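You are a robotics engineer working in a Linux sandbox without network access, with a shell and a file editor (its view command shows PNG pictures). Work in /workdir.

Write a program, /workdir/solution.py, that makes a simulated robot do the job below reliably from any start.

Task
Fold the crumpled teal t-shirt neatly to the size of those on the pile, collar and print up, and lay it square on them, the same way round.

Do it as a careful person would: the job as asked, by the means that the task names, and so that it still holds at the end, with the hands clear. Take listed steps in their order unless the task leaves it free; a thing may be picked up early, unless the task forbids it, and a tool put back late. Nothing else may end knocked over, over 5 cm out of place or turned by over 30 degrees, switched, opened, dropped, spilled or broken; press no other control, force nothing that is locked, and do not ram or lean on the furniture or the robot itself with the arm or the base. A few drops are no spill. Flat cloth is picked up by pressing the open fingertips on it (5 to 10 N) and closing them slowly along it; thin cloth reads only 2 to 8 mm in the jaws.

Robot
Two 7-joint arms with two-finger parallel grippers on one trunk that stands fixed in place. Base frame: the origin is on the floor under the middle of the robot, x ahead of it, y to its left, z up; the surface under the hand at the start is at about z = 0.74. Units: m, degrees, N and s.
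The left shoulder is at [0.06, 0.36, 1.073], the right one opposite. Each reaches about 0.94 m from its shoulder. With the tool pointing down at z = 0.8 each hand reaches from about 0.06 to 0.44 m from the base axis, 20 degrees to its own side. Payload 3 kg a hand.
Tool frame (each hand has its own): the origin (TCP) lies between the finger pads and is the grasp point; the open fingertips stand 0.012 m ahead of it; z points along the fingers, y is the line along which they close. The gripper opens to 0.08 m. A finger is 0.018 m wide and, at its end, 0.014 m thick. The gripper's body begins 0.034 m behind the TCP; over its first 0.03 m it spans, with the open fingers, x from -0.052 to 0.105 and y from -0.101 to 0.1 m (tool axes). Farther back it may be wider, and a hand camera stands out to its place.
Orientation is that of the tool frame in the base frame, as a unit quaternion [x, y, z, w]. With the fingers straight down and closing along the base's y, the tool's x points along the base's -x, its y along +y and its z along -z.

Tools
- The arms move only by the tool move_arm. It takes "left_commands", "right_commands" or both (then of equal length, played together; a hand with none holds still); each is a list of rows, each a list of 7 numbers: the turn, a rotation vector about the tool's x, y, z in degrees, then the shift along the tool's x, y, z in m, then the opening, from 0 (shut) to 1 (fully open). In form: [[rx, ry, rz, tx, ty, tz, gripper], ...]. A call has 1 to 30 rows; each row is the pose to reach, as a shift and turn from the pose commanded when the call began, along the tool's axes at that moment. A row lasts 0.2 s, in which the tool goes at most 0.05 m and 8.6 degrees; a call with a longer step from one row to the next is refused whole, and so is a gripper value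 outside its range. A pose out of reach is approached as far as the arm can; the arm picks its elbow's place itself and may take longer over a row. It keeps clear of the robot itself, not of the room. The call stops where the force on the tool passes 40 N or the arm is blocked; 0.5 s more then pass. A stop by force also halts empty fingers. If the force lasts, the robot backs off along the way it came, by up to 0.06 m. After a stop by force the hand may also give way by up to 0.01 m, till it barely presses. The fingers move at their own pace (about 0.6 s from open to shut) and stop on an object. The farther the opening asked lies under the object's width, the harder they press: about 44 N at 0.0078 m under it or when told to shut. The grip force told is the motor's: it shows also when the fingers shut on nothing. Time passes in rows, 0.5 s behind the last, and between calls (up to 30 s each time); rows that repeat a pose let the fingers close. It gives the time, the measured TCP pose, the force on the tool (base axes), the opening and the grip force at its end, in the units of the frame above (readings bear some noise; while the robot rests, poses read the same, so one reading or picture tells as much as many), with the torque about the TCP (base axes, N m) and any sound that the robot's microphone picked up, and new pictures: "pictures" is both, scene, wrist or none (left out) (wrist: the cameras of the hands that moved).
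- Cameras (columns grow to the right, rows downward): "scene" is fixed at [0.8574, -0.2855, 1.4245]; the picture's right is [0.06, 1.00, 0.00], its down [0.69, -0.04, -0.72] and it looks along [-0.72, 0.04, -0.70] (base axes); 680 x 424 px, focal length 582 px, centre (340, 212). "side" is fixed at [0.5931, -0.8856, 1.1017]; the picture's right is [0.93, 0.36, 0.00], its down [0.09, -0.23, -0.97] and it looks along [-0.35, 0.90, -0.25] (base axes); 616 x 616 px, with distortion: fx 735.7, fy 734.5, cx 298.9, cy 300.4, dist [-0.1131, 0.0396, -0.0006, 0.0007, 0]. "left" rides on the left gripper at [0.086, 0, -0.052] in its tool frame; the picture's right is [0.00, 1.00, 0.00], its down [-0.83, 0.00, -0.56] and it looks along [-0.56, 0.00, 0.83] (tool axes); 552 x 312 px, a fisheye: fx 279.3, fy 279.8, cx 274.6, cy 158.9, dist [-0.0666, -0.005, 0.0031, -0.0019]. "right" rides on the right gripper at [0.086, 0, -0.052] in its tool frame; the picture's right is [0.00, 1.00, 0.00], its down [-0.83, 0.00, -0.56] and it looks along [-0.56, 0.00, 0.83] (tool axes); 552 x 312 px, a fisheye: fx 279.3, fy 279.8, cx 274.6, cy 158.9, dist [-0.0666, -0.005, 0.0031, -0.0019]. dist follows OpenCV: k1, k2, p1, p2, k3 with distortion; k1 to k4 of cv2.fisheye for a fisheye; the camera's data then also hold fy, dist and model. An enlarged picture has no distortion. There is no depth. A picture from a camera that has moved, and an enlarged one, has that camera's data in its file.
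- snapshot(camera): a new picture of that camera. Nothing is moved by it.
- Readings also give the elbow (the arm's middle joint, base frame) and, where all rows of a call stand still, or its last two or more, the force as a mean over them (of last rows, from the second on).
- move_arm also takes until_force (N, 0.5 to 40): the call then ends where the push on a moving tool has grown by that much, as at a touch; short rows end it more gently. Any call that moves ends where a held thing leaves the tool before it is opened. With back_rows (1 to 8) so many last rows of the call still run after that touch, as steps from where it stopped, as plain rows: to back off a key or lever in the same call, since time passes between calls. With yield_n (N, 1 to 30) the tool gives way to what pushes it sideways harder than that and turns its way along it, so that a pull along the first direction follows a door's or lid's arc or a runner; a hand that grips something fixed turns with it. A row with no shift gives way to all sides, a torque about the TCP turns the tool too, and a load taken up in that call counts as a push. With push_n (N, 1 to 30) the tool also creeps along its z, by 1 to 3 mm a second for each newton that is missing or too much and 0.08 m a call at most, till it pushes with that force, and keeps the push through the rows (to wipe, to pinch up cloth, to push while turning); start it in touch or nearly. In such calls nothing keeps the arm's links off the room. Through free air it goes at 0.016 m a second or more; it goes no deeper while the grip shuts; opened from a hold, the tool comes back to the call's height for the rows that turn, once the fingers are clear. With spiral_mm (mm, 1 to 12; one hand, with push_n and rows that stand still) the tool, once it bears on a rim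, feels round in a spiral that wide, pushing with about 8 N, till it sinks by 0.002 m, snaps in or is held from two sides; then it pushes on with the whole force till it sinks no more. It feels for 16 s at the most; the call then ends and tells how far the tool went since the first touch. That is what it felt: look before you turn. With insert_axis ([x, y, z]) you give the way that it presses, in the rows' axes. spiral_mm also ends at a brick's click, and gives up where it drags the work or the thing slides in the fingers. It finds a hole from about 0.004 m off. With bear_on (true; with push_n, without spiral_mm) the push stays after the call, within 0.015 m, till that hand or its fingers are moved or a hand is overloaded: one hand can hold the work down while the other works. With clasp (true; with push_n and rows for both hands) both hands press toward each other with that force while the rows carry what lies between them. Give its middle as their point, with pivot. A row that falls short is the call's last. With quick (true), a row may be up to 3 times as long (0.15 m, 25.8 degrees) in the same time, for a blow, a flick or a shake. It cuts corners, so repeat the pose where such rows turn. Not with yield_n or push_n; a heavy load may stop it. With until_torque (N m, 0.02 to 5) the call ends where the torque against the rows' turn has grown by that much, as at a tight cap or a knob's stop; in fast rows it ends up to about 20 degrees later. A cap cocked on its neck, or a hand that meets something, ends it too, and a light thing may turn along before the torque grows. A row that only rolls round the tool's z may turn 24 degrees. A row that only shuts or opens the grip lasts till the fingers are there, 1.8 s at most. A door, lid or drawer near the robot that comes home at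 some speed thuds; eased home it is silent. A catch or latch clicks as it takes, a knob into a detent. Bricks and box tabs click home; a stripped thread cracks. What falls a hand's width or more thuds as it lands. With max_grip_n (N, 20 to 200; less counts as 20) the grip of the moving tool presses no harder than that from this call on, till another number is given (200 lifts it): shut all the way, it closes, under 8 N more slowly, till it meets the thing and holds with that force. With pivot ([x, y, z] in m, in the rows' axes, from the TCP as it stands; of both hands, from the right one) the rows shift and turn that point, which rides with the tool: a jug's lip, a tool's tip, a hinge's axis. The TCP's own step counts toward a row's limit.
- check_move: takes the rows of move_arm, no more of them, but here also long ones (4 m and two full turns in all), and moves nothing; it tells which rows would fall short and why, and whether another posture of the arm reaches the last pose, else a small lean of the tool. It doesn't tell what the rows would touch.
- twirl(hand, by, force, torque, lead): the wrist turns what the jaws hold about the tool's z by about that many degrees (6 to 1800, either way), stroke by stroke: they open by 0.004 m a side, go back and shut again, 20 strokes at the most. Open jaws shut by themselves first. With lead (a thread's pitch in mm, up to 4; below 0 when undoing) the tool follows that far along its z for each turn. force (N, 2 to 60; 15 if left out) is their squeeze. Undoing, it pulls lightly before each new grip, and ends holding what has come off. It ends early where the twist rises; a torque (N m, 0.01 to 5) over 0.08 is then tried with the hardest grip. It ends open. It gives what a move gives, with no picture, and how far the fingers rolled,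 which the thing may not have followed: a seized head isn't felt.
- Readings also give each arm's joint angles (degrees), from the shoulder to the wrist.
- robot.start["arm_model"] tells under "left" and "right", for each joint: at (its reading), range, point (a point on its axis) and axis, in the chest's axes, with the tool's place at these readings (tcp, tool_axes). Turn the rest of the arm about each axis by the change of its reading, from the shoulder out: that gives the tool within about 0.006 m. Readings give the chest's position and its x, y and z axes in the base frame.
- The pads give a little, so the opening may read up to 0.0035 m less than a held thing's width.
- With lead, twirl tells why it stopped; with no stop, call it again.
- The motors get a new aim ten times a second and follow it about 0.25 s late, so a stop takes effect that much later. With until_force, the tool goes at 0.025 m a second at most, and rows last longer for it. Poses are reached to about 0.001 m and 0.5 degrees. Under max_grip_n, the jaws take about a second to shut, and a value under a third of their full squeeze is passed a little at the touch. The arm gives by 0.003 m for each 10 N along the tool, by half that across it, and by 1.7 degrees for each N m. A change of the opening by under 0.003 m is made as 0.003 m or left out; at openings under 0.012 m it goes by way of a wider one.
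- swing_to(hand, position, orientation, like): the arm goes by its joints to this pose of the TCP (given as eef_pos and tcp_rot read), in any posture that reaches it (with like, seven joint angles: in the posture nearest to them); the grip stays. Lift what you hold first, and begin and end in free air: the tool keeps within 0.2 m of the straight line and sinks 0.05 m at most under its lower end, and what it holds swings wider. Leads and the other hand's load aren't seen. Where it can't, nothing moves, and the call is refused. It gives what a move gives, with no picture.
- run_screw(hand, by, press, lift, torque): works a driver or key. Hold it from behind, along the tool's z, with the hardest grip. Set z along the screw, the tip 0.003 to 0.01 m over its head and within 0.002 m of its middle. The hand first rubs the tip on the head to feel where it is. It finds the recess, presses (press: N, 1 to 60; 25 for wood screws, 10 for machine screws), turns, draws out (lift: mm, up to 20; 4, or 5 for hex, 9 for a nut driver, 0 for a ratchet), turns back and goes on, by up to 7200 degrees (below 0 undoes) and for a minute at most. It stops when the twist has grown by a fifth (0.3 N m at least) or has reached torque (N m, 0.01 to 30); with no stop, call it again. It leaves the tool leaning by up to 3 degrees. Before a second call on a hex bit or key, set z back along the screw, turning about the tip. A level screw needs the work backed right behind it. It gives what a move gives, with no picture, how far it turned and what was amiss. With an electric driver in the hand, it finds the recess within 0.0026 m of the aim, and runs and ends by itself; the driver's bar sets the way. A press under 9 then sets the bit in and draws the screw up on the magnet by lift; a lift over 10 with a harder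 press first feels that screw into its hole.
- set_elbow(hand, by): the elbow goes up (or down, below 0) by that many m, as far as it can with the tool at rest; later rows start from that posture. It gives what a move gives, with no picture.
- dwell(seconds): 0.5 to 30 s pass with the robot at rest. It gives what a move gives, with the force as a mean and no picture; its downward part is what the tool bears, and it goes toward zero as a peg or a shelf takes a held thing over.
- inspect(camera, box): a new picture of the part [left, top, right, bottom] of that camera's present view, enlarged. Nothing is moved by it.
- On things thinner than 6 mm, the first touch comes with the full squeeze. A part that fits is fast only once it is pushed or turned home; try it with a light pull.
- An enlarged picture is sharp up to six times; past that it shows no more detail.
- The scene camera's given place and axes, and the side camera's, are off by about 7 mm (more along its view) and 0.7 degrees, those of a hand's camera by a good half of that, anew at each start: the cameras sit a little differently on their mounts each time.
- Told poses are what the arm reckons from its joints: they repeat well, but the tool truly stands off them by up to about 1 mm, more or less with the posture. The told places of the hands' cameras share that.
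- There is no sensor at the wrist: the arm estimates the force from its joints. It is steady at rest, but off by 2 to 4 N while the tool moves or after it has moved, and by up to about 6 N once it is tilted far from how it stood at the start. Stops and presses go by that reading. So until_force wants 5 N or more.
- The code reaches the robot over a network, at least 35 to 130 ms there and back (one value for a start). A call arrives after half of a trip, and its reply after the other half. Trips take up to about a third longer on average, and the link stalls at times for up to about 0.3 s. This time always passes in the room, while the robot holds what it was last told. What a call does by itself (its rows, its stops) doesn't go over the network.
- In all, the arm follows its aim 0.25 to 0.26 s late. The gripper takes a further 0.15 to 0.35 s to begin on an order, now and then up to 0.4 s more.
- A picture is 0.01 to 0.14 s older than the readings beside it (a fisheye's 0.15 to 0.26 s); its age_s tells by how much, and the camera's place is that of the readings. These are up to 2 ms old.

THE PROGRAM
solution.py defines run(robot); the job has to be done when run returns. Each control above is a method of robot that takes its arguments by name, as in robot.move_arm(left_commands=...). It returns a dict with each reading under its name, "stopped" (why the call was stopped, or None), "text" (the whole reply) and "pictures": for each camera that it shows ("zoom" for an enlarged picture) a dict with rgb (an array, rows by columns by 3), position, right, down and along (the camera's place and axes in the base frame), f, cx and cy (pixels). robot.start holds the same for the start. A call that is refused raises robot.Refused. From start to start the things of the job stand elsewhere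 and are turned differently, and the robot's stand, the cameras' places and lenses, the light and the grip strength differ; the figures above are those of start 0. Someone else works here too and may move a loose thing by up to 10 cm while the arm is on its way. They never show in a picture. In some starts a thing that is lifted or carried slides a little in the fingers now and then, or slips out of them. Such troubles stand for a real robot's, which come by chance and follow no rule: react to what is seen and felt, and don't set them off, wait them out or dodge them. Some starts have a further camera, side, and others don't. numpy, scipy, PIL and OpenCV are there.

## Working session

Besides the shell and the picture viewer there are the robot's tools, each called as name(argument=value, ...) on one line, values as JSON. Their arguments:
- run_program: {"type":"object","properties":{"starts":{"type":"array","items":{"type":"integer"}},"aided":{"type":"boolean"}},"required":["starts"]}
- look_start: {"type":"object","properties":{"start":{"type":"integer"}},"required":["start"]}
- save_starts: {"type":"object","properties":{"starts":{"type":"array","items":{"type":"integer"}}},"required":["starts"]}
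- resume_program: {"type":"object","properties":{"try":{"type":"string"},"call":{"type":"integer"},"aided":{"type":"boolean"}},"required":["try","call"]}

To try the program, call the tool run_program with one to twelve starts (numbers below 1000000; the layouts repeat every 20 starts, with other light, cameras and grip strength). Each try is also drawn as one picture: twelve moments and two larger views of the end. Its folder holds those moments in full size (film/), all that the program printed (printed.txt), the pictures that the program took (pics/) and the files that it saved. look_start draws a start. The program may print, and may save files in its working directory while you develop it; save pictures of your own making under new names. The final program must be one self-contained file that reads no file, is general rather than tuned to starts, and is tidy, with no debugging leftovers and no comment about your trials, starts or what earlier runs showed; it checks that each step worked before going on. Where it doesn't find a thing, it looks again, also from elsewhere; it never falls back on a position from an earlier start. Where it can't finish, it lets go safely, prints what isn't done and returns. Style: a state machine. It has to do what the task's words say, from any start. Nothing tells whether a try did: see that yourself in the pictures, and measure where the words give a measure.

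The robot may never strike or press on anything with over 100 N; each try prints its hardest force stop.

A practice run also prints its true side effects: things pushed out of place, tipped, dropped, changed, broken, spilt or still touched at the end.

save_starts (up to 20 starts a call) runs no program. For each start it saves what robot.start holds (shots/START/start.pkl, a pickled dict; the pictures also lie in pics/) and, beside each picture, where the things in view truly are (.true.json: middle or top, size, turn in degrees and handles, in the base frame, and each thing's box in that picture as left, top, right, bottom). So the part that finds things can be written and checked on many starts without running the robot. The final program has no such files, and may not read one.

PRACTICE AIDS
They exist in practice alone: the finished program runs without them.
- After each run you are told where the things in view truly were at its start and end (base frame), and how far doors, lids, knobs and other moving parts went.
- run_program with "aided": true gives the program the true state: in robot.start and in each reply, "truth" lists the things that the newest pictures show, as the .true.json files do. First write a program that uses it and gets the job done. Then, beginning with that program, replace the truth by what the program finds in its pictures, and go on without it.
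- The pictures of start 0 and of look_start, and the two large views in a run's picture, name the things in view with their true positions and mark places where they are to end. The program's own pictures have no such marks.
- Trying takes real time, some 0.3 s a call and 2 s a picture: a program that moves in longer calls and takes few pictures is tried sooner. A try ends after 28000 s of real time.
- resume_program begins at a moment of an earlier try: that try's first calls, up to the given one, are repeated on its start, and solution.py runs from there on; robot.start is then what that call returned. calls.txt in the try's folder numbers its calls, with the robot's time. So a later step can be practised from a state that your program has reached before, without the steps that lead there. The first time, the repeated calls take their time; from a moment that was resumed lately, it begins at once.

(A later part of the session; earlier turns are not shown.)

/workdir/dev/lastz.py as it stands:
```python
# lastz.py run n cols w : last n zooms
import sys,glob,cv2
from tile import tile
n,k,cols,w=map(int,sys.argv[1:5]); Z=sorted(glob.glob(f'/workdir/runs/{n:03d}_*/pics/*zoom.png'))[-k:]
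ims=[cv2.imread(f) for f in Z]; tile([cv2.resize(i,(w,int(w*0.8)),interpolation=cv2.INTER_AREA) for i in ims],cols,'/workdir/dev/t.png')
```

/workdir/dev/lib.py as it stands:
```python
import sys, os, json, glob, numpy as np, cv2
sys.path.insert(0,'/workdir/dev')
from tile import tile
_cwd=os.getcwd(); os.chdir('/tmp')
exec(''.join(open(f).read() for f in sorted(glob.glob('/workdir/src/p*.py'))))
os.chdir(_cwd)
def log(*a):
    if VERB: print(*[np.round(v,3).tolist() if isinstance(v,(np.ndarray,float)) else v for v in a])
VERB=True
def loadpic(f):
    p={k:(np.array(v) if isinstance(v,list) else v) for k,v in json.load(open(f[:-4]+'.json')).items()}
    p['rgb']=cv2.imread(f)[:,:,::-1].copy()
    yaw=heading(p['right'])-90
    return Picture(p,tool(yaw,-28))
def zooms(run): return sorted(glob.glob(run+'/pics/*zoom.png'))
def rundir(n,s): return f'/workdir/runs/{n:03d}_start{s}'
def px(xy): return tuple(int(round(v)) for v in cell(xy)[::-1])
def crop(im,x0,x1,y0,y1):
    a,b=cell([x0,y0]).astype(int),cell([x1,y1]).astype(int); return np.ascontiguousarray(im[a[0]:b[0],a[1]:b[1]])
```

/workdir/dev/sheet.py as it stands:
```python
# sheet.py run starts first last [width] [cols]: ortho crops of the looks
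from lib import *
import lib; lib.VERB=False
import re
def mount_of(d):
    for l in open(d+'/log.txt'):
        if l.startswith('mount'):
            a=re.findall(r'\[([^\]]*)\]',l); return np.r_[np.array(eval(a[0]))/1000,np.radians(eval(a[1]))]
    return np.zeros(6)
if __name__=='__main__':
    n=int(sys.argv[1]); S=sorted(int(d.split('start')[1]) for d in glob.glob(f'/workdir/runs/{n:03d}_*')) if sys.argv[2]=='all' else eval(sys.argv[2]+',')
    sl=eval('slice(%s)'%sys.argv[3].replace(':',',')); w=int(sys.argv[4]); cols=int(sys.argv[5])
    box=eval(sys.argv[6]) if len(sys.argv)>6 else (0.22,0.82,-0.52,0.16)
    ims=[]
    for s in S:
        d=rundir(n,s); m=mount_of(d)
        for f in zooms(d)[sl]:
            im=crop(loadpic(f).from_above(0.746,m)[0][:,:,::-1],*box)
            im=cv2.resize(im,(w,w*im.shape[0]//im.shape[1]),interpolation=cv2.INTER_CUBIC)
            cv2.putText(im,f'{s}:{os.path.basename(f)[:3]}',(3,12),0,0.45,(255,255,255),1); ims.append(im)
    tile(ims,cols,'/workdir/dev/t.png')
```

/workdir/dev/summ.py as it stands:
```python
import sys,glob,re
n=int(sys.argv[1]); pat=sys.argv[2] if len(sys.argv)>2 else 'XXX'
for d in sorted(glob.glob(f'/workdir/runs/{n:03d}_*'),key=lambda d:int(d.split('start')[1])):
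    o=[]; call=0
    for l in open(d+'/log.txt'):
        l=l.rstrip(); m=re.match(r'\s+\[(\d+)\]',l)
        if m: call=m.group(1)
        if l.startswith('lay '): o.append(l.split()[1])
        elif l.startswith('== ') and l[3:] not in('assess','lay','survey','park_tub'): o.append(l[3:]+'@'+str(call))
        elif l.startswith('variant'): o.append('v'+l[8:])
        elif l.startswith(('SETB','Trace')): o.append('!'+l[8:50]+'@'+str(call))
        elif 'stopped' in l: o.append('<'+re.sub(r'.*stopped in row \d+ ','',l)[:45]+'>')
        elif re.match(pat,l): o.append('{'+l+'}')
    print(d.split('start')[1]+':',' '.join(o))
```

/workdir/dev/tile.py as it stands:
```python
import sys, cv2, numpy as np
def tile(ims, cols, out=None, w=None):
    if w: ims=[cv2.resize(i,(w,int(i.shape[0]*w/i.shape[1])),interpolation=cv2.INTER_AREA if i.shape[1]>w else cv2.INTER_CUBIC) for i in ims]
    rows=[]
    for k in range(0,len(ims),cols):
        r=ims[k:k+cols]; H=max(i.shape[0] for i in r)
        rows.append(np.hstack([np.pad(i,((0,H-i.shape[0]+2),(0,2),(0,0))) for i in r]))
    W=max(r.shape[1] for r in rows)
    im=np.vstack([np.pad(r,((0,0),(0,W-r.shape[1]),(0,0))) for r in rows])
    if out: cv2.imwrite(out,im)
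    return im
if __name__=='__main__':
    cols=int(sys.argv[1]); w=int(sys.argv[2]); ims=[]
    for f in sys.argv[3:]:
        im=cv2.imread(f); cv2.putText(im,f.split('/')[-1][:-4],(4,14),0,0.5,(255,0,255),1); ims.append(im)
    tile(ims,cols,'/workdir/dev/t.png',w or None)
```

run_program(starts=[80,85,87,91,92,94,96,98,86,89,83,99], aided=true)

```text
start 80: the program ran to its end; ended at 462 s after 221 calls; force stops 0; side effects: none; picture: runs/051_start80/film.png
truly, at the start (base frame, m): teal t-shirt middle [0.447, -0.359, 0.772], its own corners (two of the hem, then the upper outer ends) [[0.526, -0.354, 0.741], [0.454, -0.363, 0.741], [0.398, -0.261, 0.741], [0.502, -0.436, 0.741]], the middle of its top edge [0.363, -0.337, 0.745], 20% lying open; washing tub middle [0.595, -0.02, 0.775], turned 17.0 degrees
truly, at the end (base frame, m): teal t-shirt middle [0.474, -0.773, 0.802], its own corners (two of the hem, then the upper outer ends) [[0.554, -0.729, 0.794], [0.551, -0.792, 0.798], [0.446, -0.809, 0.802], [0.486, -0.728, 0.803]], the middle of its top edge [0.585, -0.781, 0.789], 29% lying open; washing tub middle [0.6, -0.015, 0.775], turned 17.0 degrees
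Done.

start 85: the program ran to its end; ended at 463 s after 222 calls; force stops 0; side effects: none; picture: runs/051_start85/film.png
truly, at the start (base frame, m): teal t-shirt middle [0.497, -0.409, 0.772], its own corners (two of the hem, then the upper outer ends) [[0.576, -0.404, 0.741], [0.504, -0.413, 0.741], [0.448, -0.311, 0.741], [0.552, -0.486, 0.741]], the middle of its top edge [0.413, -0.387, 0.745], 20% lying open; washing tub middle [0.712, -0.056, 0.775], turned 11.0 degrees
truly, at the end (base frame, m): teal t-shirt middle [0.545, -0.812, 0.803], its own corners (two of the hem, then the upper outer ends) [[0.627, -0.795, 0.797], [0.586, -0.88, 0.812], [0.585, -0.78, 0.809], [0.54, -0.731, 0.802]], the middle of its top edge [0.656, -0.82, 0.789], 27% lying open; washing tub middle [0.715, -0.053, 0.775], turned 12.0 degrees
Done.

start 87: the program ran to its end; ended at 1194 s after 579 calls; force stops 0; side effects: none; picture: runs/051_start87/film.png
truly, at the start (base frame, m): teal t-shirt middle [0.497, -0.309, 0.772], its own corners (two of the hem, then the upper outer ends) [[0.576, -0.304, 0.741], [0.504, -0.313, 0.741], [0.448, -0.211, 0.741], [0.552, -0.386, 0.741]], the middle of its top edge [0.413, -0.287, 0.745], 20% lying open; washing tub middle [0.652, 0.052, 0.775], turned -9.0 degrees; folded t-shirt middle [0.518, -0.696, 0.777], turned -80.0 degrees; folded t-shirt middle [0.529, -0.685, 0.756], turned -83.0 degrees
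truly, at the end (base frame, m): teal t-shirt middle [0.506, -0.704, 0.804], its own corners (two of the hem, then the upper outer ends) [[0.577, -0.651, 0.795], [0.554, -0.773, 0.807], [0.518, -0.759, 0.806], [0.508, -0.624, 0.799]], the middle of its top edge [0.617, -0.691, 0.79], 28% lying open; washing tub middle [0.651, 0.053, 0.775], turned -10.0 degrees
Done.

start 91: the program ran to its end; ended at 789 s after 394 calls; force stops 0; side effects: none; picture: runs/051_start91/film.png
truly, at the start (base frame, m): teal t-shirt middle [0.447, -0.309, 0.772], its own corners (two of the hem, then the upper outer ends) [[0.526, -0.304, 0.741], [0.454, -0.313, 0.741], [0.398, -0.211, 0.741], [0.502, -0.386, 0.741]], the middle of its top edge [0.363, -0.287, 0.745], 20% lying open; washing tub middle [0.674, 0.038, 0.775], turned 4.0 degrees; folded t-shirt middle [0.501, -0.735, 0.777], turned -88.0 degrees; folded t-shirt middle [0.511, -0.73, 0.756], turned -90.0 degrees; pile board middle [0.506, -0.731, 0.743], turned -89.0 degrees
truly, at the end (base frame, m): teal t-shirt middle [0.483, -0.734, 0.801], its own corners (two of the hem, then the upper outer ends) [[0.542, -0.702, 0.797], [0.539, -0.777, 0.797], [0.511, -0.679, 0.802], [0.541, -0.682, 0.801]], the middle of its top edge [0.604, -0.737, 0.789], 29% lying open; washing tub middle [0.675, 0.039, 0.775], turned 4.0 degrees
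Done.

start 92: the program ran to its end; ended at 592 s after 268 calls; force stops 0; side effects: none; picture: runs/051_start92/film.png
truly, at the start (base frame, m): teal t-shirt middle [0.503, -0.391, 0.772], its own corners (two of the hem, then the upper outer ends) [[0.424, -0.395, 0.741], [0.496, -0.386, 0.741], [0.552, -0.489, 0.741], [0.448, -0.314, 0.741]], the middle of its top edge [0.587, -0.413, 0.745], 20% lying open; folded t-shirt middle [0.442, -0.833, 0.777], turned -83.0 degrees; folded t-shirt middle [0.454, -0.824, 0.756], turned -86.0 degrees; pile board middle [0.447, -0.828, 0.743], turned -84.0 degrees; washing tub middle [0.651, -0.059, 0.775], turned -6.0 degrees
truly, at the end (base frame, m): teal t-shirt middle [0.429, -0.837, 0.801], its own corners (two of the hem, then the upper outer ends) [[0.496, -0.803, 0.799], [0.493, -0.869, 0.8], [0.441, -0.925, 0.802], [0.46, -0.778, 0.796]], the middle of its top edge [0.548, -0.828, 0.789], 30% lying open; washing tub middle [0.65, -0.056, 0.775], turned -6.0 degrees
Done.

start 94: the program ran to its end; ended at 502 s after 239 calls; force stops 0; side effects: none; picture: runs/051_start94/film.png
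truly, at the start (base frame, m): teal t-shirt middle [0.453, -0.391, 0.772], its own corners (two of the hem, then the upper outer ends) [[0.374, -0.395, 0.741], [0.446, -0.386, 0.741], [0.503, -0.489, 0.741], [0.398, -0.314, 0.741]], the middle of its top edge [0.537, -0.413, 0.745], 20% lying open; washing tub middle [0.622, -0.07, 0.775], turned -12.0 degrees; folded t-shirt middle [0.489, -0.799, 0.777], turned -101.0 degrees; folded t-shirt middle [0.499, -0.801, 0.756], turned -104.0 degrees; pile board middle [0.495, -0.795, 0.743], turned -102.0 degrees
truly, at the end (base frame, m): teal t-shirt middle [0.475, -0.794, 0.802], its own corners (two of the hem, then the upper outer ends) [[0.547, -0.772, 0.798], [0.526, -0.848, 0.805], [0.522, -0.765, 0.813], [0.516, -0.774, 0.792]], the middle of its top edge [0.58, -0.834, 0.789], 29% lying open; washing tub middle [0.626, -0.068, 0.775], turned -12.0 degrees
Done.

start 96: the program ran to its end; ended at 1138 s after 568 calls; force stops 0; side effects: none; picture: runs/051_start96/film.png
truly, at the start (base frame, m): teal t-shirt middle [0.453, -0.291, 0.772], its own corners (two of the hem, then the upper outer ends) [[0.374, -0.295, 0.741], [0.446, -0.286, 0.741], [0.503, -0.389, 0.741], [0.398, -0.214, 0.741]], the middle of its top edge [0.537, -0.313, 0.745], 20% lying open; folded t-shirt middle [0.465, -0.71, 0.777], turned -86.0 degrees; folded t-shirt middle [0.477, -0.703, 0.756], turned -89.0 degrees; pile board middle [0.47, -0.705, 0.743], turned -87.0 degrees; washing tub middle [0.591, 0.04, 0.775], turned 10.0 degrees
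truly, at the end (base frame, m): teal t-shirt middle [0.461, -0.715, 0.804], its own corners (two of the hem, then the upper outer ends) [[0.521, -0.696, 0.801], [0.497, -0.764, 0.789], [0.465, -0.8, 0.807], [0.489, -0.658, 0.796]], the middle of its top edge [0.583, -0.717, 0.786], 29% lying open; washing tub middle [0.598, 0.044, 0.775], turned 10.0 degrees
Done.

start 98: the program ran to its end; ended at 949 s after 489 calls; force stops 0; side effects: none; picture: runs/051_start98/film.png
truly, at the start (base frame, m): teal t-shirt middle [0.453, -0.341, 0.772], its own corners (two of the hem, then the upper outer ends) [[0.374, -0.345, 0.741], [0.446, -0.336, 0.741], [0.503, -0.439, 0.741], [0.398, -0.264, 0.741]], the middle of its top edge [0.537, -0.363, 0.745], 20% lying open; washing tub middle [0.634, -0.004, 0.775], turned 10.0 degrees; folded t-shirt middle [0.461, -0.748, 0.777], turned -93.0 degrees; folded t-shirt middle [0.471, -0.748, 0.756], turned -95.0 degrees; pile board middle [0.466, -0.744, 0.743], turned -94.0 degrees
truly, at the end (base frame, m): teal t-shirt middle [0.441, -0.75, 0.803], its own corners (two of the hem, then the upper outer ends) [[0.519, -0.719, 0.797], [0.505, -0.786, 0.799], [0.473, -0.722, 0.814], [0.445, -0.678, 0.798]], the middle of its top edge [0.554, -0.759, 0.789], 28% lying open; washing tub middle [0.639, -0.003, 0.775], turned 9.0 degrees
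Done.

start 86: the program ran to its end; ended at 1054 s after 528 calls; force stops 0; side effects: none; picture: runs/051_start86/film.png
truly, at the start (base frame, m): teal t-shirt middle [0.547, -0.409, 0.772], its own corners (two of the hem, then the upper outer ends) [[0.626, -0.404, 0.741], [0.554, -0.413, 0.741], [0.498, -0.311, 0.741], [0.602, -0.486, 0.741]], the middle of its top edge [0.463, -0.387, 0.745], 20% lying open; washing tub middle [0.744, -0.051, 0.775], turned -9.0 degrees; folded t-shirt middle [0.597, -0.818, 0.777], turned -91.0 degrees; folded t-shirt middle [0.607, -0.817, 0.756], turned -94.0 degrees; pile board middle [0.603, -0.814, 0.743], turned -93.0 degrees
truly, at the end (base frame, m): teal t-shirt middle [0.581, -0.82, 0.804], its own corners (two of the hem, then the upper outer ends) [[0.645, -0.781, 0.795], [0.623, -0.865, 0.809], [0.573, -0.913, 0.804], [0.599, -0.753, 0.801]], the middle of its top edge [0.699, -0.823, 0.789], 28% lying open; washing tub middle [0.745, -0.051, 0.775], turned -10.0 degrees
Done.

start 89: the program ran to its end; ended at 1792 s after 900 calls; force stops 0; side effects: none; picture: runs/051_start89/film.png
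truly, at the start (base frame, m): teal t-shirt middle [0.447, -0.309, 0.772], its own corners (two of the hem, then the upper outer ends) [[0.526, -0.304, 0.741], [0.454, -0.313, 0.741], [0.398, -0.211, 0.741], [0.502, -0.386, 0.741]], the middle of its top edge [0.363, -0.287, 0.745], 20% lying open; folded t-shirt middle [0.502, -0.736, 0.777], turned -67.0 degrees; folded t-shirt middle [0.509, -0.729, 0.756], turned -69.0 degrees; pile board middle [0.505, -0.73, 0.743], turned -68.0 degrees; washing tub middle [0.616, 0.018, 0.775], turned 17.0 degrees
truly, at the end (base frame, m): teal t-shirt middle [0.486, -0.745, 0.805], its own corners (two of the hem, then the upper outer ends) [[0.518, -0.698, 0.808], [0.559, -0.77, 0.807], [0.503, -0.799, 0.8], [0.5, -0.702, 0.799]], the middle of its top edge [0.582, -0.704, 0.791], 26% lying open; washing tub middle [0.622, 0.022, 0.775], turned 17.0 degrees
Done.

start 83: the program ran to its end; ended at 364 s after 184 calls; force stops 0; side effects: none; picture: runs/051_start83/film.png
truly, at the start (base frame, m): teal t-shirt middle [0.497, -0.359, 0.772], its own corners (two of the hem, then the upper outer ends) [[0.576, -0.354, 0.741], [0.504, -0.363, 0.741], [0.448, -0.261, 0.741], [0.552, -0.436, 0.741]], the middle of its top edge [0.413, -0.337, 0.745], 20% lying open; washing tub middle [0.667, -0.022, 0.775], turned 6.0 degrees; folded t-shirt middle [0.472, -0.759, 0.777], turned -114.0 degrees; folded t-shirt middle [0.481, -0.754, 0.756], turned -116.0 degrees; pile board middle [0.478, -0.757, 0.743], turned -115.0 degrees
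truly, at the end (base frame, m): teal t-shirt middle [0.465, -0.758, 0.803], its own corners (two of the hem, then the upper outer ends) [[0.542, -0.765, 0.802], [0.515, -0.827, 0.802], [0.412, -0.827, 0.808], [0.502, -0.727, 0.796]], the middle of its top edge [0.561, -0.816, 0.789], 28% lying open; washing tub middle [0.676, -0.019, 0.775], turned 6.0 degrees
Done.

start 99: the program ran to its end; ended at 528 s after 259 calls; force stops 0; side effects: none; picture: runs/051_start99/film.png
truly, at the start (base frame, m): teal t-shirt middle [0.503, -0.441, 0.772], its own corners (two of the hem, then the upper outer ends) [[0.424, -0.445, 0.741], [0.496, -0.436, 0.741], [0.553, -0.539, 0.741], [0.448, -0.364, 0.741]], the middle of its top edge [0.587, -0.463, 0.745], 20% lying open; washing tub middle [0.672, -0.119, 0.775], turned 9.0 degrees
truly, at the end (base frame, m): teal t-shirt middle [0.496, -0.876, 0.803], its own corners (two of the hem, then the upper outer ends) [[0.572, -0.843, 0.795], [0.543, -0.94, 0.793], [0.526, -0.948, 0.807], [0.491, -0.829, 0.796]], the middle of its top edge [0.615, -0.849, 0.789], 28% lying open; washing tub middle [0.672, -0.116, 0.775], turned 9.0 degrees
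Done.
```

```bash
cd /workdir/dev; cp -r ../src src_051; python3 summ.py 51 | sed 's/fold_left@[0-9]* fold_right@[0-9]* fold_half@[0-9]*/FOLD/g; s/return_tub@[0-9]*//g' | cut -c1-800; for s in 80 83 85 86 87 89 91 92 94 96 98 99; do echo "# $s"; grep -E '^(packet|beyond|placed)' ../runs/051_start$s/log.txt | cut -c1-160; done; grep -h "^off" ../runs/051_*/log.txt | cut -c1-60 | awk '{print $2, $6,$7,$8}' | sort | uniq -c | sort -k1nr | head -30
```

```text
80: streak@33 tips hem hem shoulders FOLD check_packet@167 tow@184 check_pile@195  
83: streak@33 tips hem FOLD check_packet@129 tow@146 check_pile@158  
85: streak@33 tips hem hem shoulders FOLD check_packet@167 tow@184 check_pile@196  
86: streak@33 tips shoulders hem hem shoulders FOLD check_packet@187 streak@204 streak@217 tips streak@249 tips shoulders swap hem hem shoulders hem !the fingers took too little@383 recover@383 hem hem FOLD check_packet@473 tow@490 check_pile@502  
87: streak@73 tips shoulders hem FOLD <(right hand): the held thing left the tool; t> <(right hand): the held thing left the tool; t> <(right hand): the held thing left the tool; t> check_packet@188 streak@205 streak@217 tips !the fingers took too little@239 recover@239 tips streak@263 tips hem swap hem hem shoulders streak@391 tips shoulders hem hem FOLD check_packet@525 tow@542 <(right hand): the held thing left the tool; t> <(right hand): the held thing left the tool; t> check_pile@553  
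89: streak@33 tips shoulders hem FOLD check_packet@147 tow@164 check_pile@176 streak@189 streak@203 tips shoulders streak@253 tips shoulders hem hem streak@343 tips shoulders hem hem FOLD check_packet@477 streak@494 streak@506 streak@519 tips shoulders hem hem FOLD check_packet@653 tow@670 check_pile@682 streak@695 streak@709 tips shoulders hem hem FOLD check_packet@845 tow@862 check_pile@874  
91: streak@33 tips shoulders streak@83 tips shoulders swap hem hem fold_left@191 fold_right@202 !the first side is not neat@207 recover@207 streak@211 tips streak@243 tips hem FOLD check_packet@339 tow@356 check_pile@368  
92: streak@43 tips shoulders swap hem hem shoulders FOLD check_packet@213 tow@230 check_pile@242  
94: streak@33 tips shoulders swap hem shoulders FOLD check_packet@183 tow@200 check_pile@213  
96: streak@33 tips hem swap hem FOLD check_packet@167 streak@184 streak@198 streak@211 tips hem hem shoulders FOLD check_packet@345 tow@362 check_pile@373 streak@386 streak@400 tips shoulders hem FOLD check_packet@514 tow@531 check_pile@542  
98: streak@33 tips hem swap hem hem FOLD check_packet@191 streak@208 streak@220 streak@232 tips streak@264 tips shoulders swap hem hem shoulders FOLD check_packet@434 tow@451 check_pile@463  
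99: streak@36 streak@49 tips shoulders hem hem shoulders FOLD check_packet@202 tow@219 check_pile@233  
# 80
packet c[0.544, -0.111] a175.1 0.221x0.177 fill0.93 print[-0.029, 0.002] b3 h0.771,0.777
placed c[0.484, -0.772] a0.0 0.212x0.192 fill0.92 print[-0.024, -0.007] b2 h0.816,0.824
beyond [-0.0, 0.012] [0.012, -0.001] 0.024 0.044 0.002
# 83
packet c[0.545, -0.108] a176.3 0.216x0.177 fill0.92 print[-0.028, 0.0] b3 h0.771,0.785
placed c[0.472, -0.759] a-28.1 0.210x0.191 fill0.93 print[-0.022, -0.009] b5 h0.818,0.826
beyond [0.002, 0.012] [0.016, -0.01] 0.026 0.044 0.005
# 85
packet c[0.547, -0.095] a-171.0 0.230x0.172 fill0.91 print[-0.028, 0.009] b3 h0.763,0.779
placed c[0.555, -0.815] a-2.8 0.217x0.181 fill0.88 print[-0.022, 0.006] b5 h0.816,0.828
beyond [0.008, 0.01] [0.019, -0.0] 0.014 0.048 0.005
# 86
packet c[0.536, -0.11] a-175.8 0.239x0.188 fill0.90 print[-0.02, 0.007] b2 h0.761,0.775
packet c[0.537, -0.092] a-180.0 0.230x0.176 fill0.91 print[-0.018, 0.0] b6 h0.771,0.781
placed c[0.591, -0.819] a0.0 0.218x0.182 fill0.94 print[-0.018, -0.004] b5 h0.816,0.828
beyond [0.004, 0.004] [0.014, -0.008] 0.022 0.048 0.005
# 87
packet c[0.538, -0.089] a-179.4 0.232x0.188 fill0.89 print[-0.021, 0.006] b3 h0.771,0.779
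packet c[0.537, -0.1] a177.6 0.219x0.185 fill0.90 print[-0.022, 0.006] b3 h0.767,0.779
placed c[0.518, -0.698] a12.9 0.212x0.192 fill0.92 print[-0.023, -0.005] b4 h0.814,0.828
beyond [-0.002, 0.012] [0.014, -0.009] 0.022 0.048 0.004
# 89
packet c[0.538, -0.099] a-175.6 0.228x0.182 fill0.91 print[-0.022, 0.012] b6 h0.765,0.783
placed c[0.494, -0.73] a27.2 0.218x0.190 fill0.90 print[-0.019, 0.001] b7 h0.814,0.828
beyond [0.004, 0.015] [0.015, 0.005] 0.006 0.048 0.007
packet c[0.544, -0.08] a-176.1 0.217x0.181 fill0.89 print[-0.024, 0.008] b5 h0.771,0.785
packet c[0.543, -0.078] a-176.4 0.232x0.178 fill0.89 print[-0.022, 0.011] b3 h0.773,0.775
placed c[0.495, -0.73] a31.0 0.226x0.186 fill0.91 print[-0.016, 0.015] b5 h0.816,0.826
beyond [0.009, 0.019] [0.018, 0.018] 0.016 0.046 0.005
packet c[0.535, -0.105] a175.5 0.218x0.173 fill0.92 print[-0.025, -0.002] b3 h0.773,0.783
placed c[0.494, -0.739] a29.2 0.213x0.181 fill0.91 print[-0.023, -0.007] b3 h0.818,0.830
beyond [0.005, 0.007] [0.009, -0.011] 0.012 0.048 0.003
# 91
packet c[0.52, -0.111] a170.5 0.237x0.181 fill0.90 print[-0.016, 0.001] b3 h0.767,0.785
placed c[0.492, -0.737] a9.0 0.239x0.185 fill0.89 print[-0.014, -0.003] b7 h0.812,0.824
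beyond [0.015, 0.013] [0.016, -0.006] 0.018 0.042 0.007
# 92
packet c[0.54, -0.109] a176.6 0.230x0.171 fill0.93 print[-0.017, -0.003] b2 h0.763,0.777
placed c[0.435, -0.834] a7.0 0.222x0.195 fill0.89 print[-0.017, -0.004] b5 h0.810,0.816
beyond [0.009, 0.012] [0.012, -0.009] 0.022 0.04 0.005
# 94
packet c[0.533, -0.119] a175.0 0.227x0.180 fill0.94 print[-0.021, 0.0] b2 h0.767,0.781
placed c[0.484, -0.794] a-14.0 0.227x0.191 fill0.90 print[-0.019, -0.007] b3 h0.812,0.824
beyond [0.009, 0.007] [0.013, -0.005] 0.016 0.044 0.003
# 96
packet c[0.536, -0.106] a-180.0 0.236x0.208 fill0.84 print[-0.025, -0.008] b17 h0.763,0.779
packet c[0.534, -0.101] a-172.9 0.237x0.187 fill0.92 print[-0.02, 0.011] b3 h0.763,0.771
placed c[0.464, -0.687] a11.3 0.225x0.238 fill0.75 print[-0.034, -0.006] b26 h0.808,0.820
beyond [0.005, 0.052] [0.007, 0.009] 0.012 0.038 0.026
packet c[0.535, -0.089] a178.1 0.236x0.184 fill0.89 print[-0.02, 0.009] b10 h0.769,0.783
placed c[0.469, -0.721] a-0.6 0.224x0.195 fill0.89 print[-0.014, 0.01] b16 h0.816,0.828
beyond [0.015, 0.021] [0.029, -0.003] 0.026 0.046 0.016
# 98
packet c[0.535, -0.096] a-177.7 0.234x0.180 fill0.90 print[-0.024, 0.005] b3 h0.771,0.781
packet c[0.543, -0.105] a-180.0 0.230x0.174 fill0.93 print[-0.028, 0.004] b5 h0.771,0.787
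placed c[0.451, -0.754] a0.0 0.222x0.180 fill0.92 print[-0.024, -0.001] b4 h0.816,0.830
beyond [0.01, 0.009] [0.004, -0.009] 0.016 0.05 0.004
# 99
packet c[0.547, -0.114] a-173.2 0.226x0.176 fill0.91 print[-0.017, 0.014] b3 h0.767,0.775
placed c[0.506, -0.872] a9.8 0.219x0.185 fill0.88 print[-0.02, 0.011] b6 h0.812,0.826
beyond [0.008, 0.01] [0.016, 0.014] 0.022 0.044 0.006
      1 left [0.742, -0.017, 0.758]
      1 right [0.47, -0.988, 0.85]
      1 right [0.471, -0.988, 0.852]
      1 right [0.471, -0.988, 0.854]
      1 right [0.577, -0.025, 0.761]
      1 right [0.744, -0.165, 0.759]
```

```bash
cd /workdir/dev; python3 fin.py 51 300 6 pt | grep -v before
```

```text
51/80 c[0.544, -0.111] a175.1 0.221x0.177 fill0.93 print[-0.029, 0.002] b3 h0.771,0.777 
   after  mid[-10, 6] neck[101, -6] hem[[72, 47], [66, -16]] corners[[-104, 97], [-103, -84], [87, -95], [103, 92]] top0.826 pile [3, -1] [3, -1]
51/83 c[0.545, -0.108] a176.3 0.216x0.177 fill0.92 print[-0.028, 0.0] b3 h0.771,0.785 
   after  mid[-4, -5] neck[107, -18] hem[[69, 20], [70, -47]] corners[[-96, -92], [92, -103], [108, 82], [-95, 92]] top0.829 pile [3, -3] [3, -3]
51/85 c[0.547, -0.095] a-171.0 0.230x0.172 fill0.91 print[-0.028, 0.009] b3 h0.763,0.779 
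   after  mid[-6, -4] neck[105, -14] hem[[76, 11], [33, -73]] corners[[-106, -85], [73, -107], [122, 60], [-95, 92]] top0.834 pile [3, -3] [3, -3]
51/86 c[0.537, -0.092] a-180.0 0.230x0.176 fill0.91 print[-0.018, 0.0] b6 h0.771,0.781 
   after  mid[-13, -2] neck[105, -5] hem[[51, 37], [29, -47]] corners[[-112, -92], [91, -90], [103, 90], [-107, 92]] top0.833 pile [3, 0] [3, 0]
51/87 c[0.537, -0.1] a177.6 0.219x0.185 fill0.90 print[-0.022, 0.006] b3 h0.767,0.779 
   after  mid[-11, -5] neck[101, -11] hem[[68, 35], [24, -81]] corners[[-103, 91], [-95, -102], [88, -95], [98, 88]] top0.835 pile [2, 1] [2, 1]
51/89 c[0.535, -0.105] a175.5 0.218x0.173 fill0.92 print[-0.025, -0.002] b3 h0.773,0.783 
   after  mid[-15, -2] neck[89, -5] hem[[34, 27], [40, -55]] corners[[-113, 79], [-105, -93], [78, -85], [87, 95]] top0.838 pile [3, 0] [3, -1]
51/91 c[0.52, -0.111] a170.5 0.237x0.181 fill0.90 print[-0.016, 0.001] b3 h0.767,0.785 
   after  mid[-15, 2] neck[106, -6] hem[[45, 31], [39, -44]] corners[[-118, 85], [-114, -99], [116, -61], [96, 104]] top0.829 pile [3, 0] [3, 0]
51/92 c[0.54, -0.109] a176.6 0.230x0.171 fill0.93 print[-0.017, -0.003] b2 h0.763,0.777 
   after  mid[-10, -3] neck[109, -10] hem[[61, 22], [48, -43]] corners[[-104, 87], [-118, -85], [86, -107], [105, 96]] top0.829 pile [3, 0] [3, 0]
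51/94 c[0.533, -0.119] a175.0 0.227x0.180 fill0.94 print[-0.021, 0.0] b2 h0.767,0.781 
   after  mid[-11, 0] neck[100, -19] hem[[55, 35], [49, -43]] corners[[-110, -90], [69, -104], [111, 87], [-108, 97]] top0.839 pile [4, -2] [4, -2]
51/96 c[0.535, -0.089] a178.1 0.236x0.184 fill0.89 print[-0.02, 0.009] b10 h0.769,0.783 
   after  mid[-1, -8] neck[121, -18] hem[[61, 7], [32, -59]] corners[[-90, 92], [-107, -92], [126, -74], [126, 79]] top0.833 pile [4, -3] [4, -3]
51/98 c[0.543, -0.105] a-180.0 0.230x0.174 fill0.93 print[-0.028, 0.004] b5 h0.771,0.787 
   after  mid[-17, -1] neck[96, -8] hem[[60, 31], [48, -36]] corners[[-112, -98], [82, -97], [96, 86], [-113, 79]] top0.832 pile [3, 1] [3, 0]
51/99 c[0.547, -0.114] a-173.2 0.226x0.176 fill0.91 print[-0.017, 0.014] b3 h0.767,0.775 
   after  mid[-10, 3] neck[111, 22] hem[[68, 31], [33, -64]] corners[[-115, 86], [-99, -91], [103, -84], [104, 93]] top0.833 pile [2, -3] [2, -3]
```

View /workdir/dev/t.png

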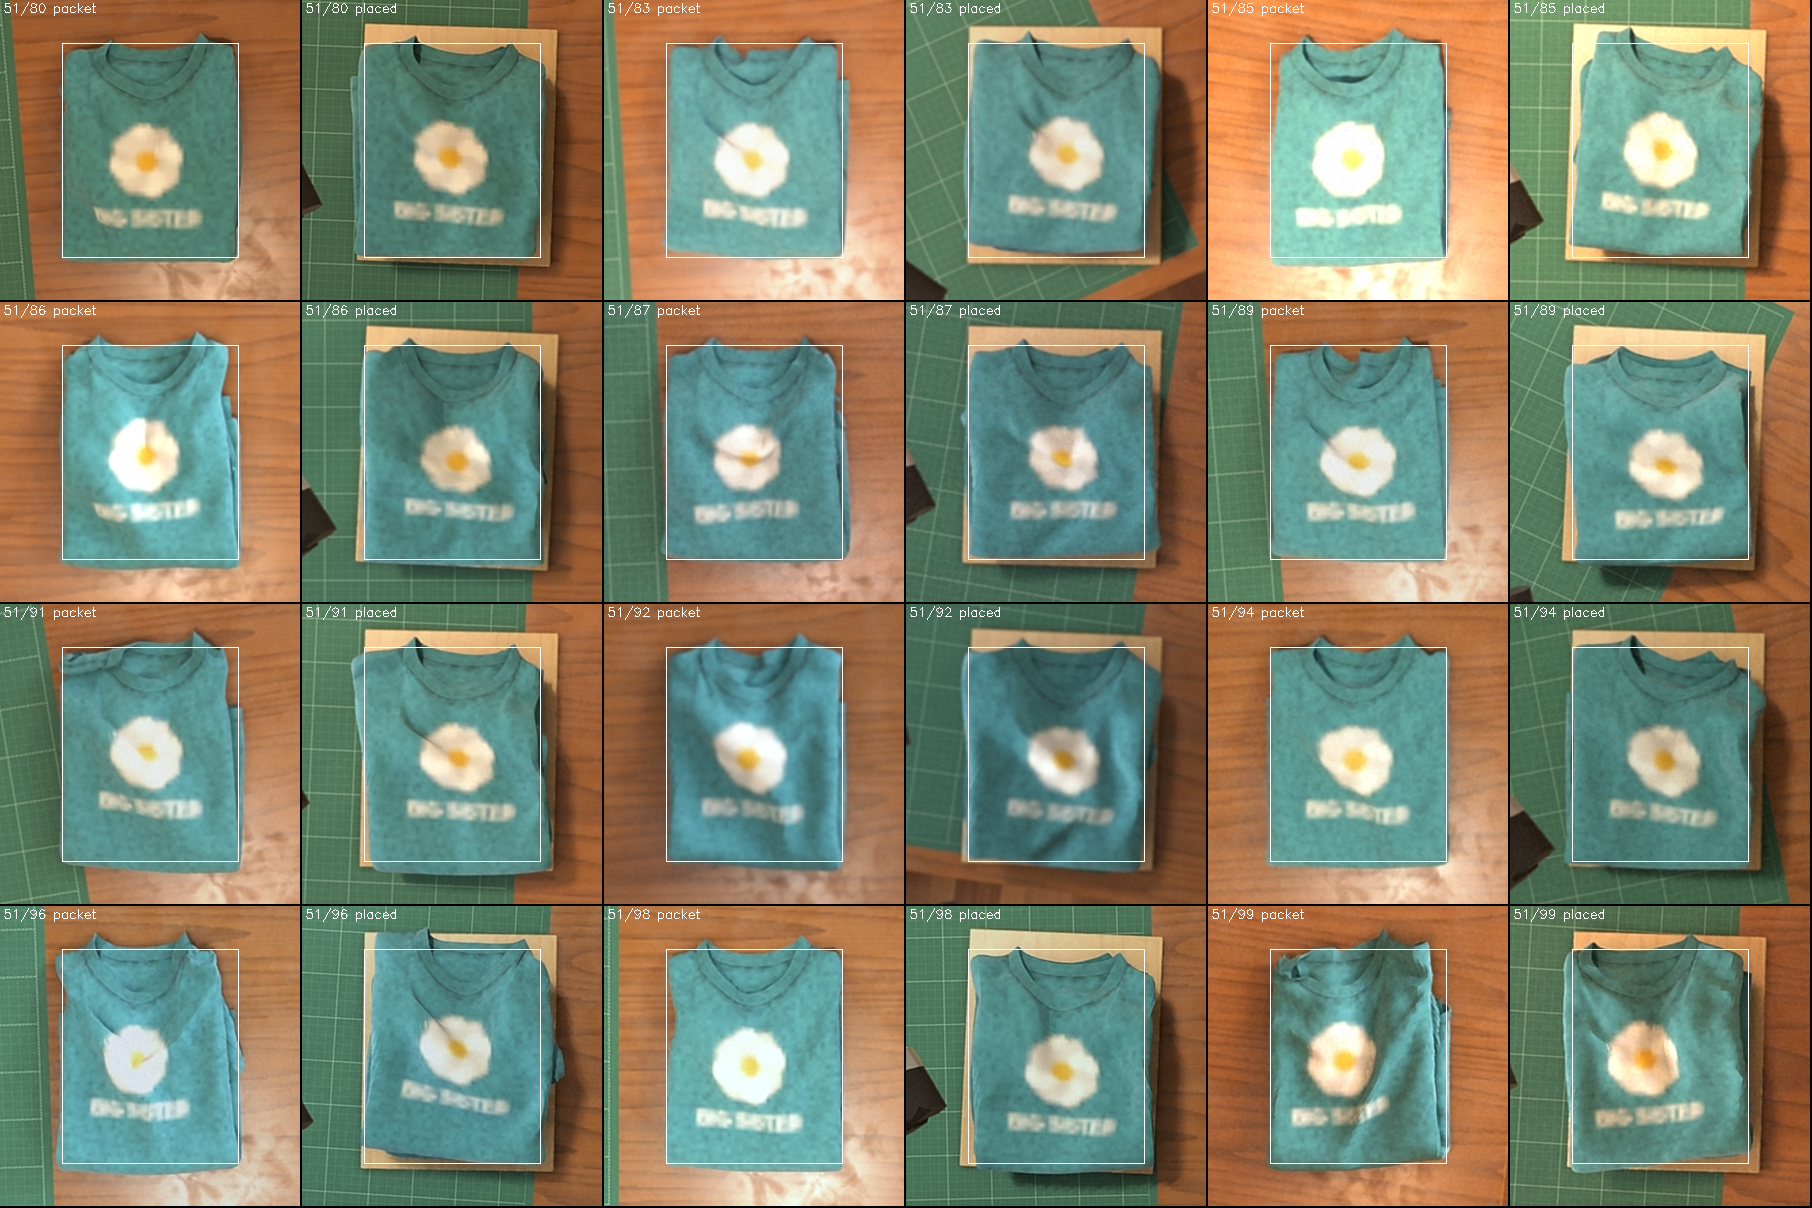

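```bash
cd /workdir/dev; cat hm.py; python3 lastz.py 51 1 1 10 >/dev/null 2>&1; python3 fin.py 51 300 6 12 > /dev/null
```

```text
# hm.py run/start,... [w cols]: stereo height maps of placed heaps
from lib import *
import lib; lib.VERB=False
from sheet import mount_of
import re
def pose(l):
    g=re.search(r'c(\[.*?\]) a(\S+)',l); return np.array(eval(g[1])),float(g[2])
def heaps(d):
    m=mount_of(d); Z=zooms(d); k=-1; out=[]; T=None
    for l in open(d+'/log.txt'):
        if '] inspect' in l: k+=1
        if l.startswith('truth {'): T=json.loads(l[6:])
        if l.startswith('pile '): pile=pose(l); pv=[View(loadpic(f),m,0.6) for f in Z[k-4:k-2]]
        if l.startswith('placed '): out.append(([View(loadpic(f),m,0.6) for f in Z[k-1:k+1]],pv,pile,T))
    return out
def dirs(spec):
    for a in spec.split(','):
        n,_,s=a.partition('/')
        yield from sorted(glob.glob(f'/workdir/runs/{int(n):03d}_start{s or "*"}'),key=lambda d:int(d.split('start')[1]))
if __name__=='__main__':
  w=int(sys.argv[2]); ims=[]
  st=np.arange(-0.14,0.14,PIXEL); local=np.stack(np.meshgrid(-st,-st,indexing='ij'),-1)
  for d in dirs(sys.argv[1]):
    for V,PV,(c,a),T in heaps(d):
        g=c+turned(local,a); h=relief(V,g,np.arange(0.74,0.86,0.002)); h0=relief(PV,g,np.arange(0.74,0.86,0.002))
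        im=cv2.remap(V[0].picture.data['rgb'][:,:,::-1],V[0].picture.pixels(g,0.81,V[0].mount).astype(np.float32),None,cv2.INTER_CUBIC)
        col=cv2.applyColorMap(np.clip((h-np.median(h0[40:100,45:95])+0.01)/0.07*255,0,255).astype(np.uint8),cv2.COLORMAP_JET)
        for i in (im,col):
            i=cv2.resize(i,(w,w)); k=w/0.28; cv2.rectangle(i,(int(w/2-k*0.088),int(w/2-k*0.107)),(int(w/2+k*0.088),int(w/2+k*0.107)),(255,255,255),1)
            cv2.putText(i,os.path.basename(d).replace('_start','/')+f" {T['top_z'] if T else ''}",(3,12),0,0.42,(255,255,255),1); ims.append(i)
  tile(ims,int(sys.argv[3]),'/workdir/dev/t.png')
```

View /workdir/dev/t.png

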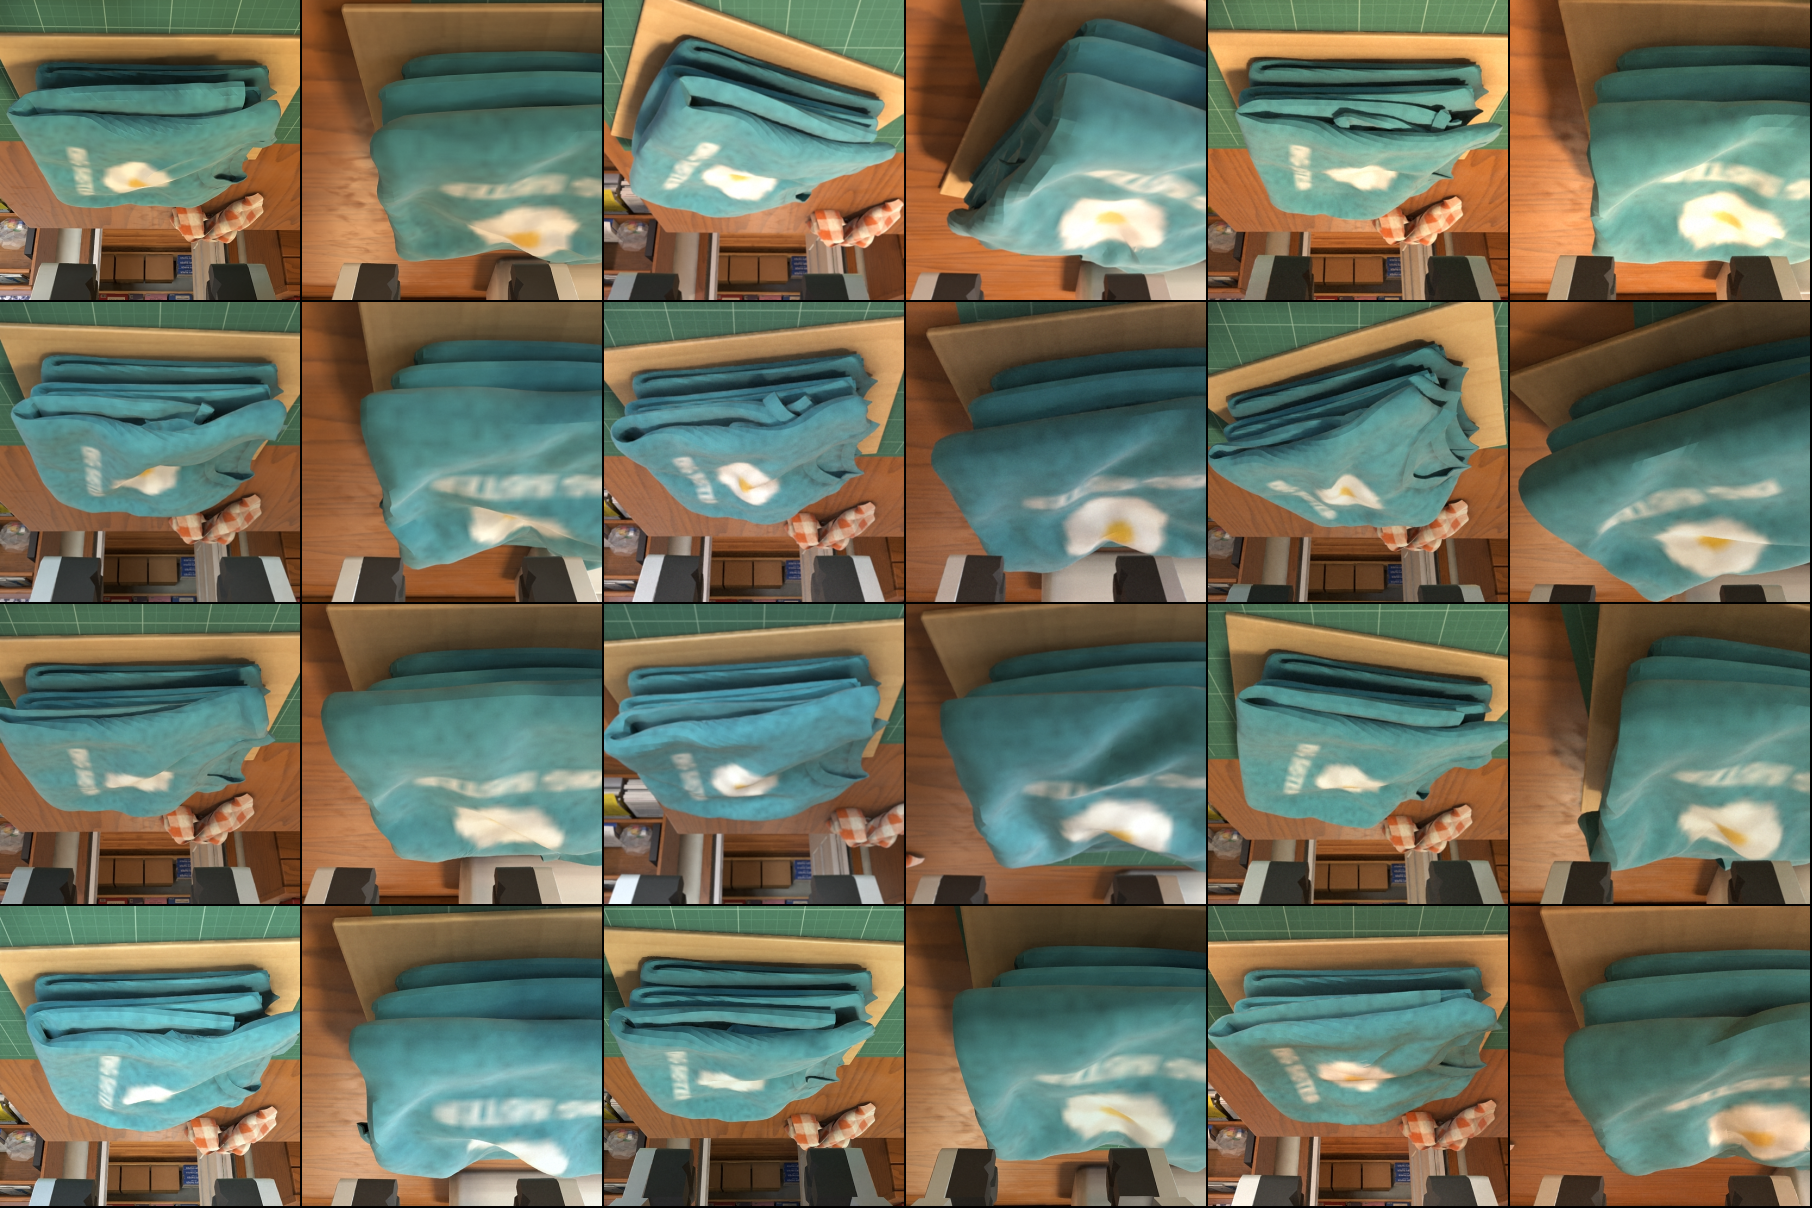

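```bash
cd /workdir/dev; python3 hm.py 51 225 8
```

```text
(no output)
```

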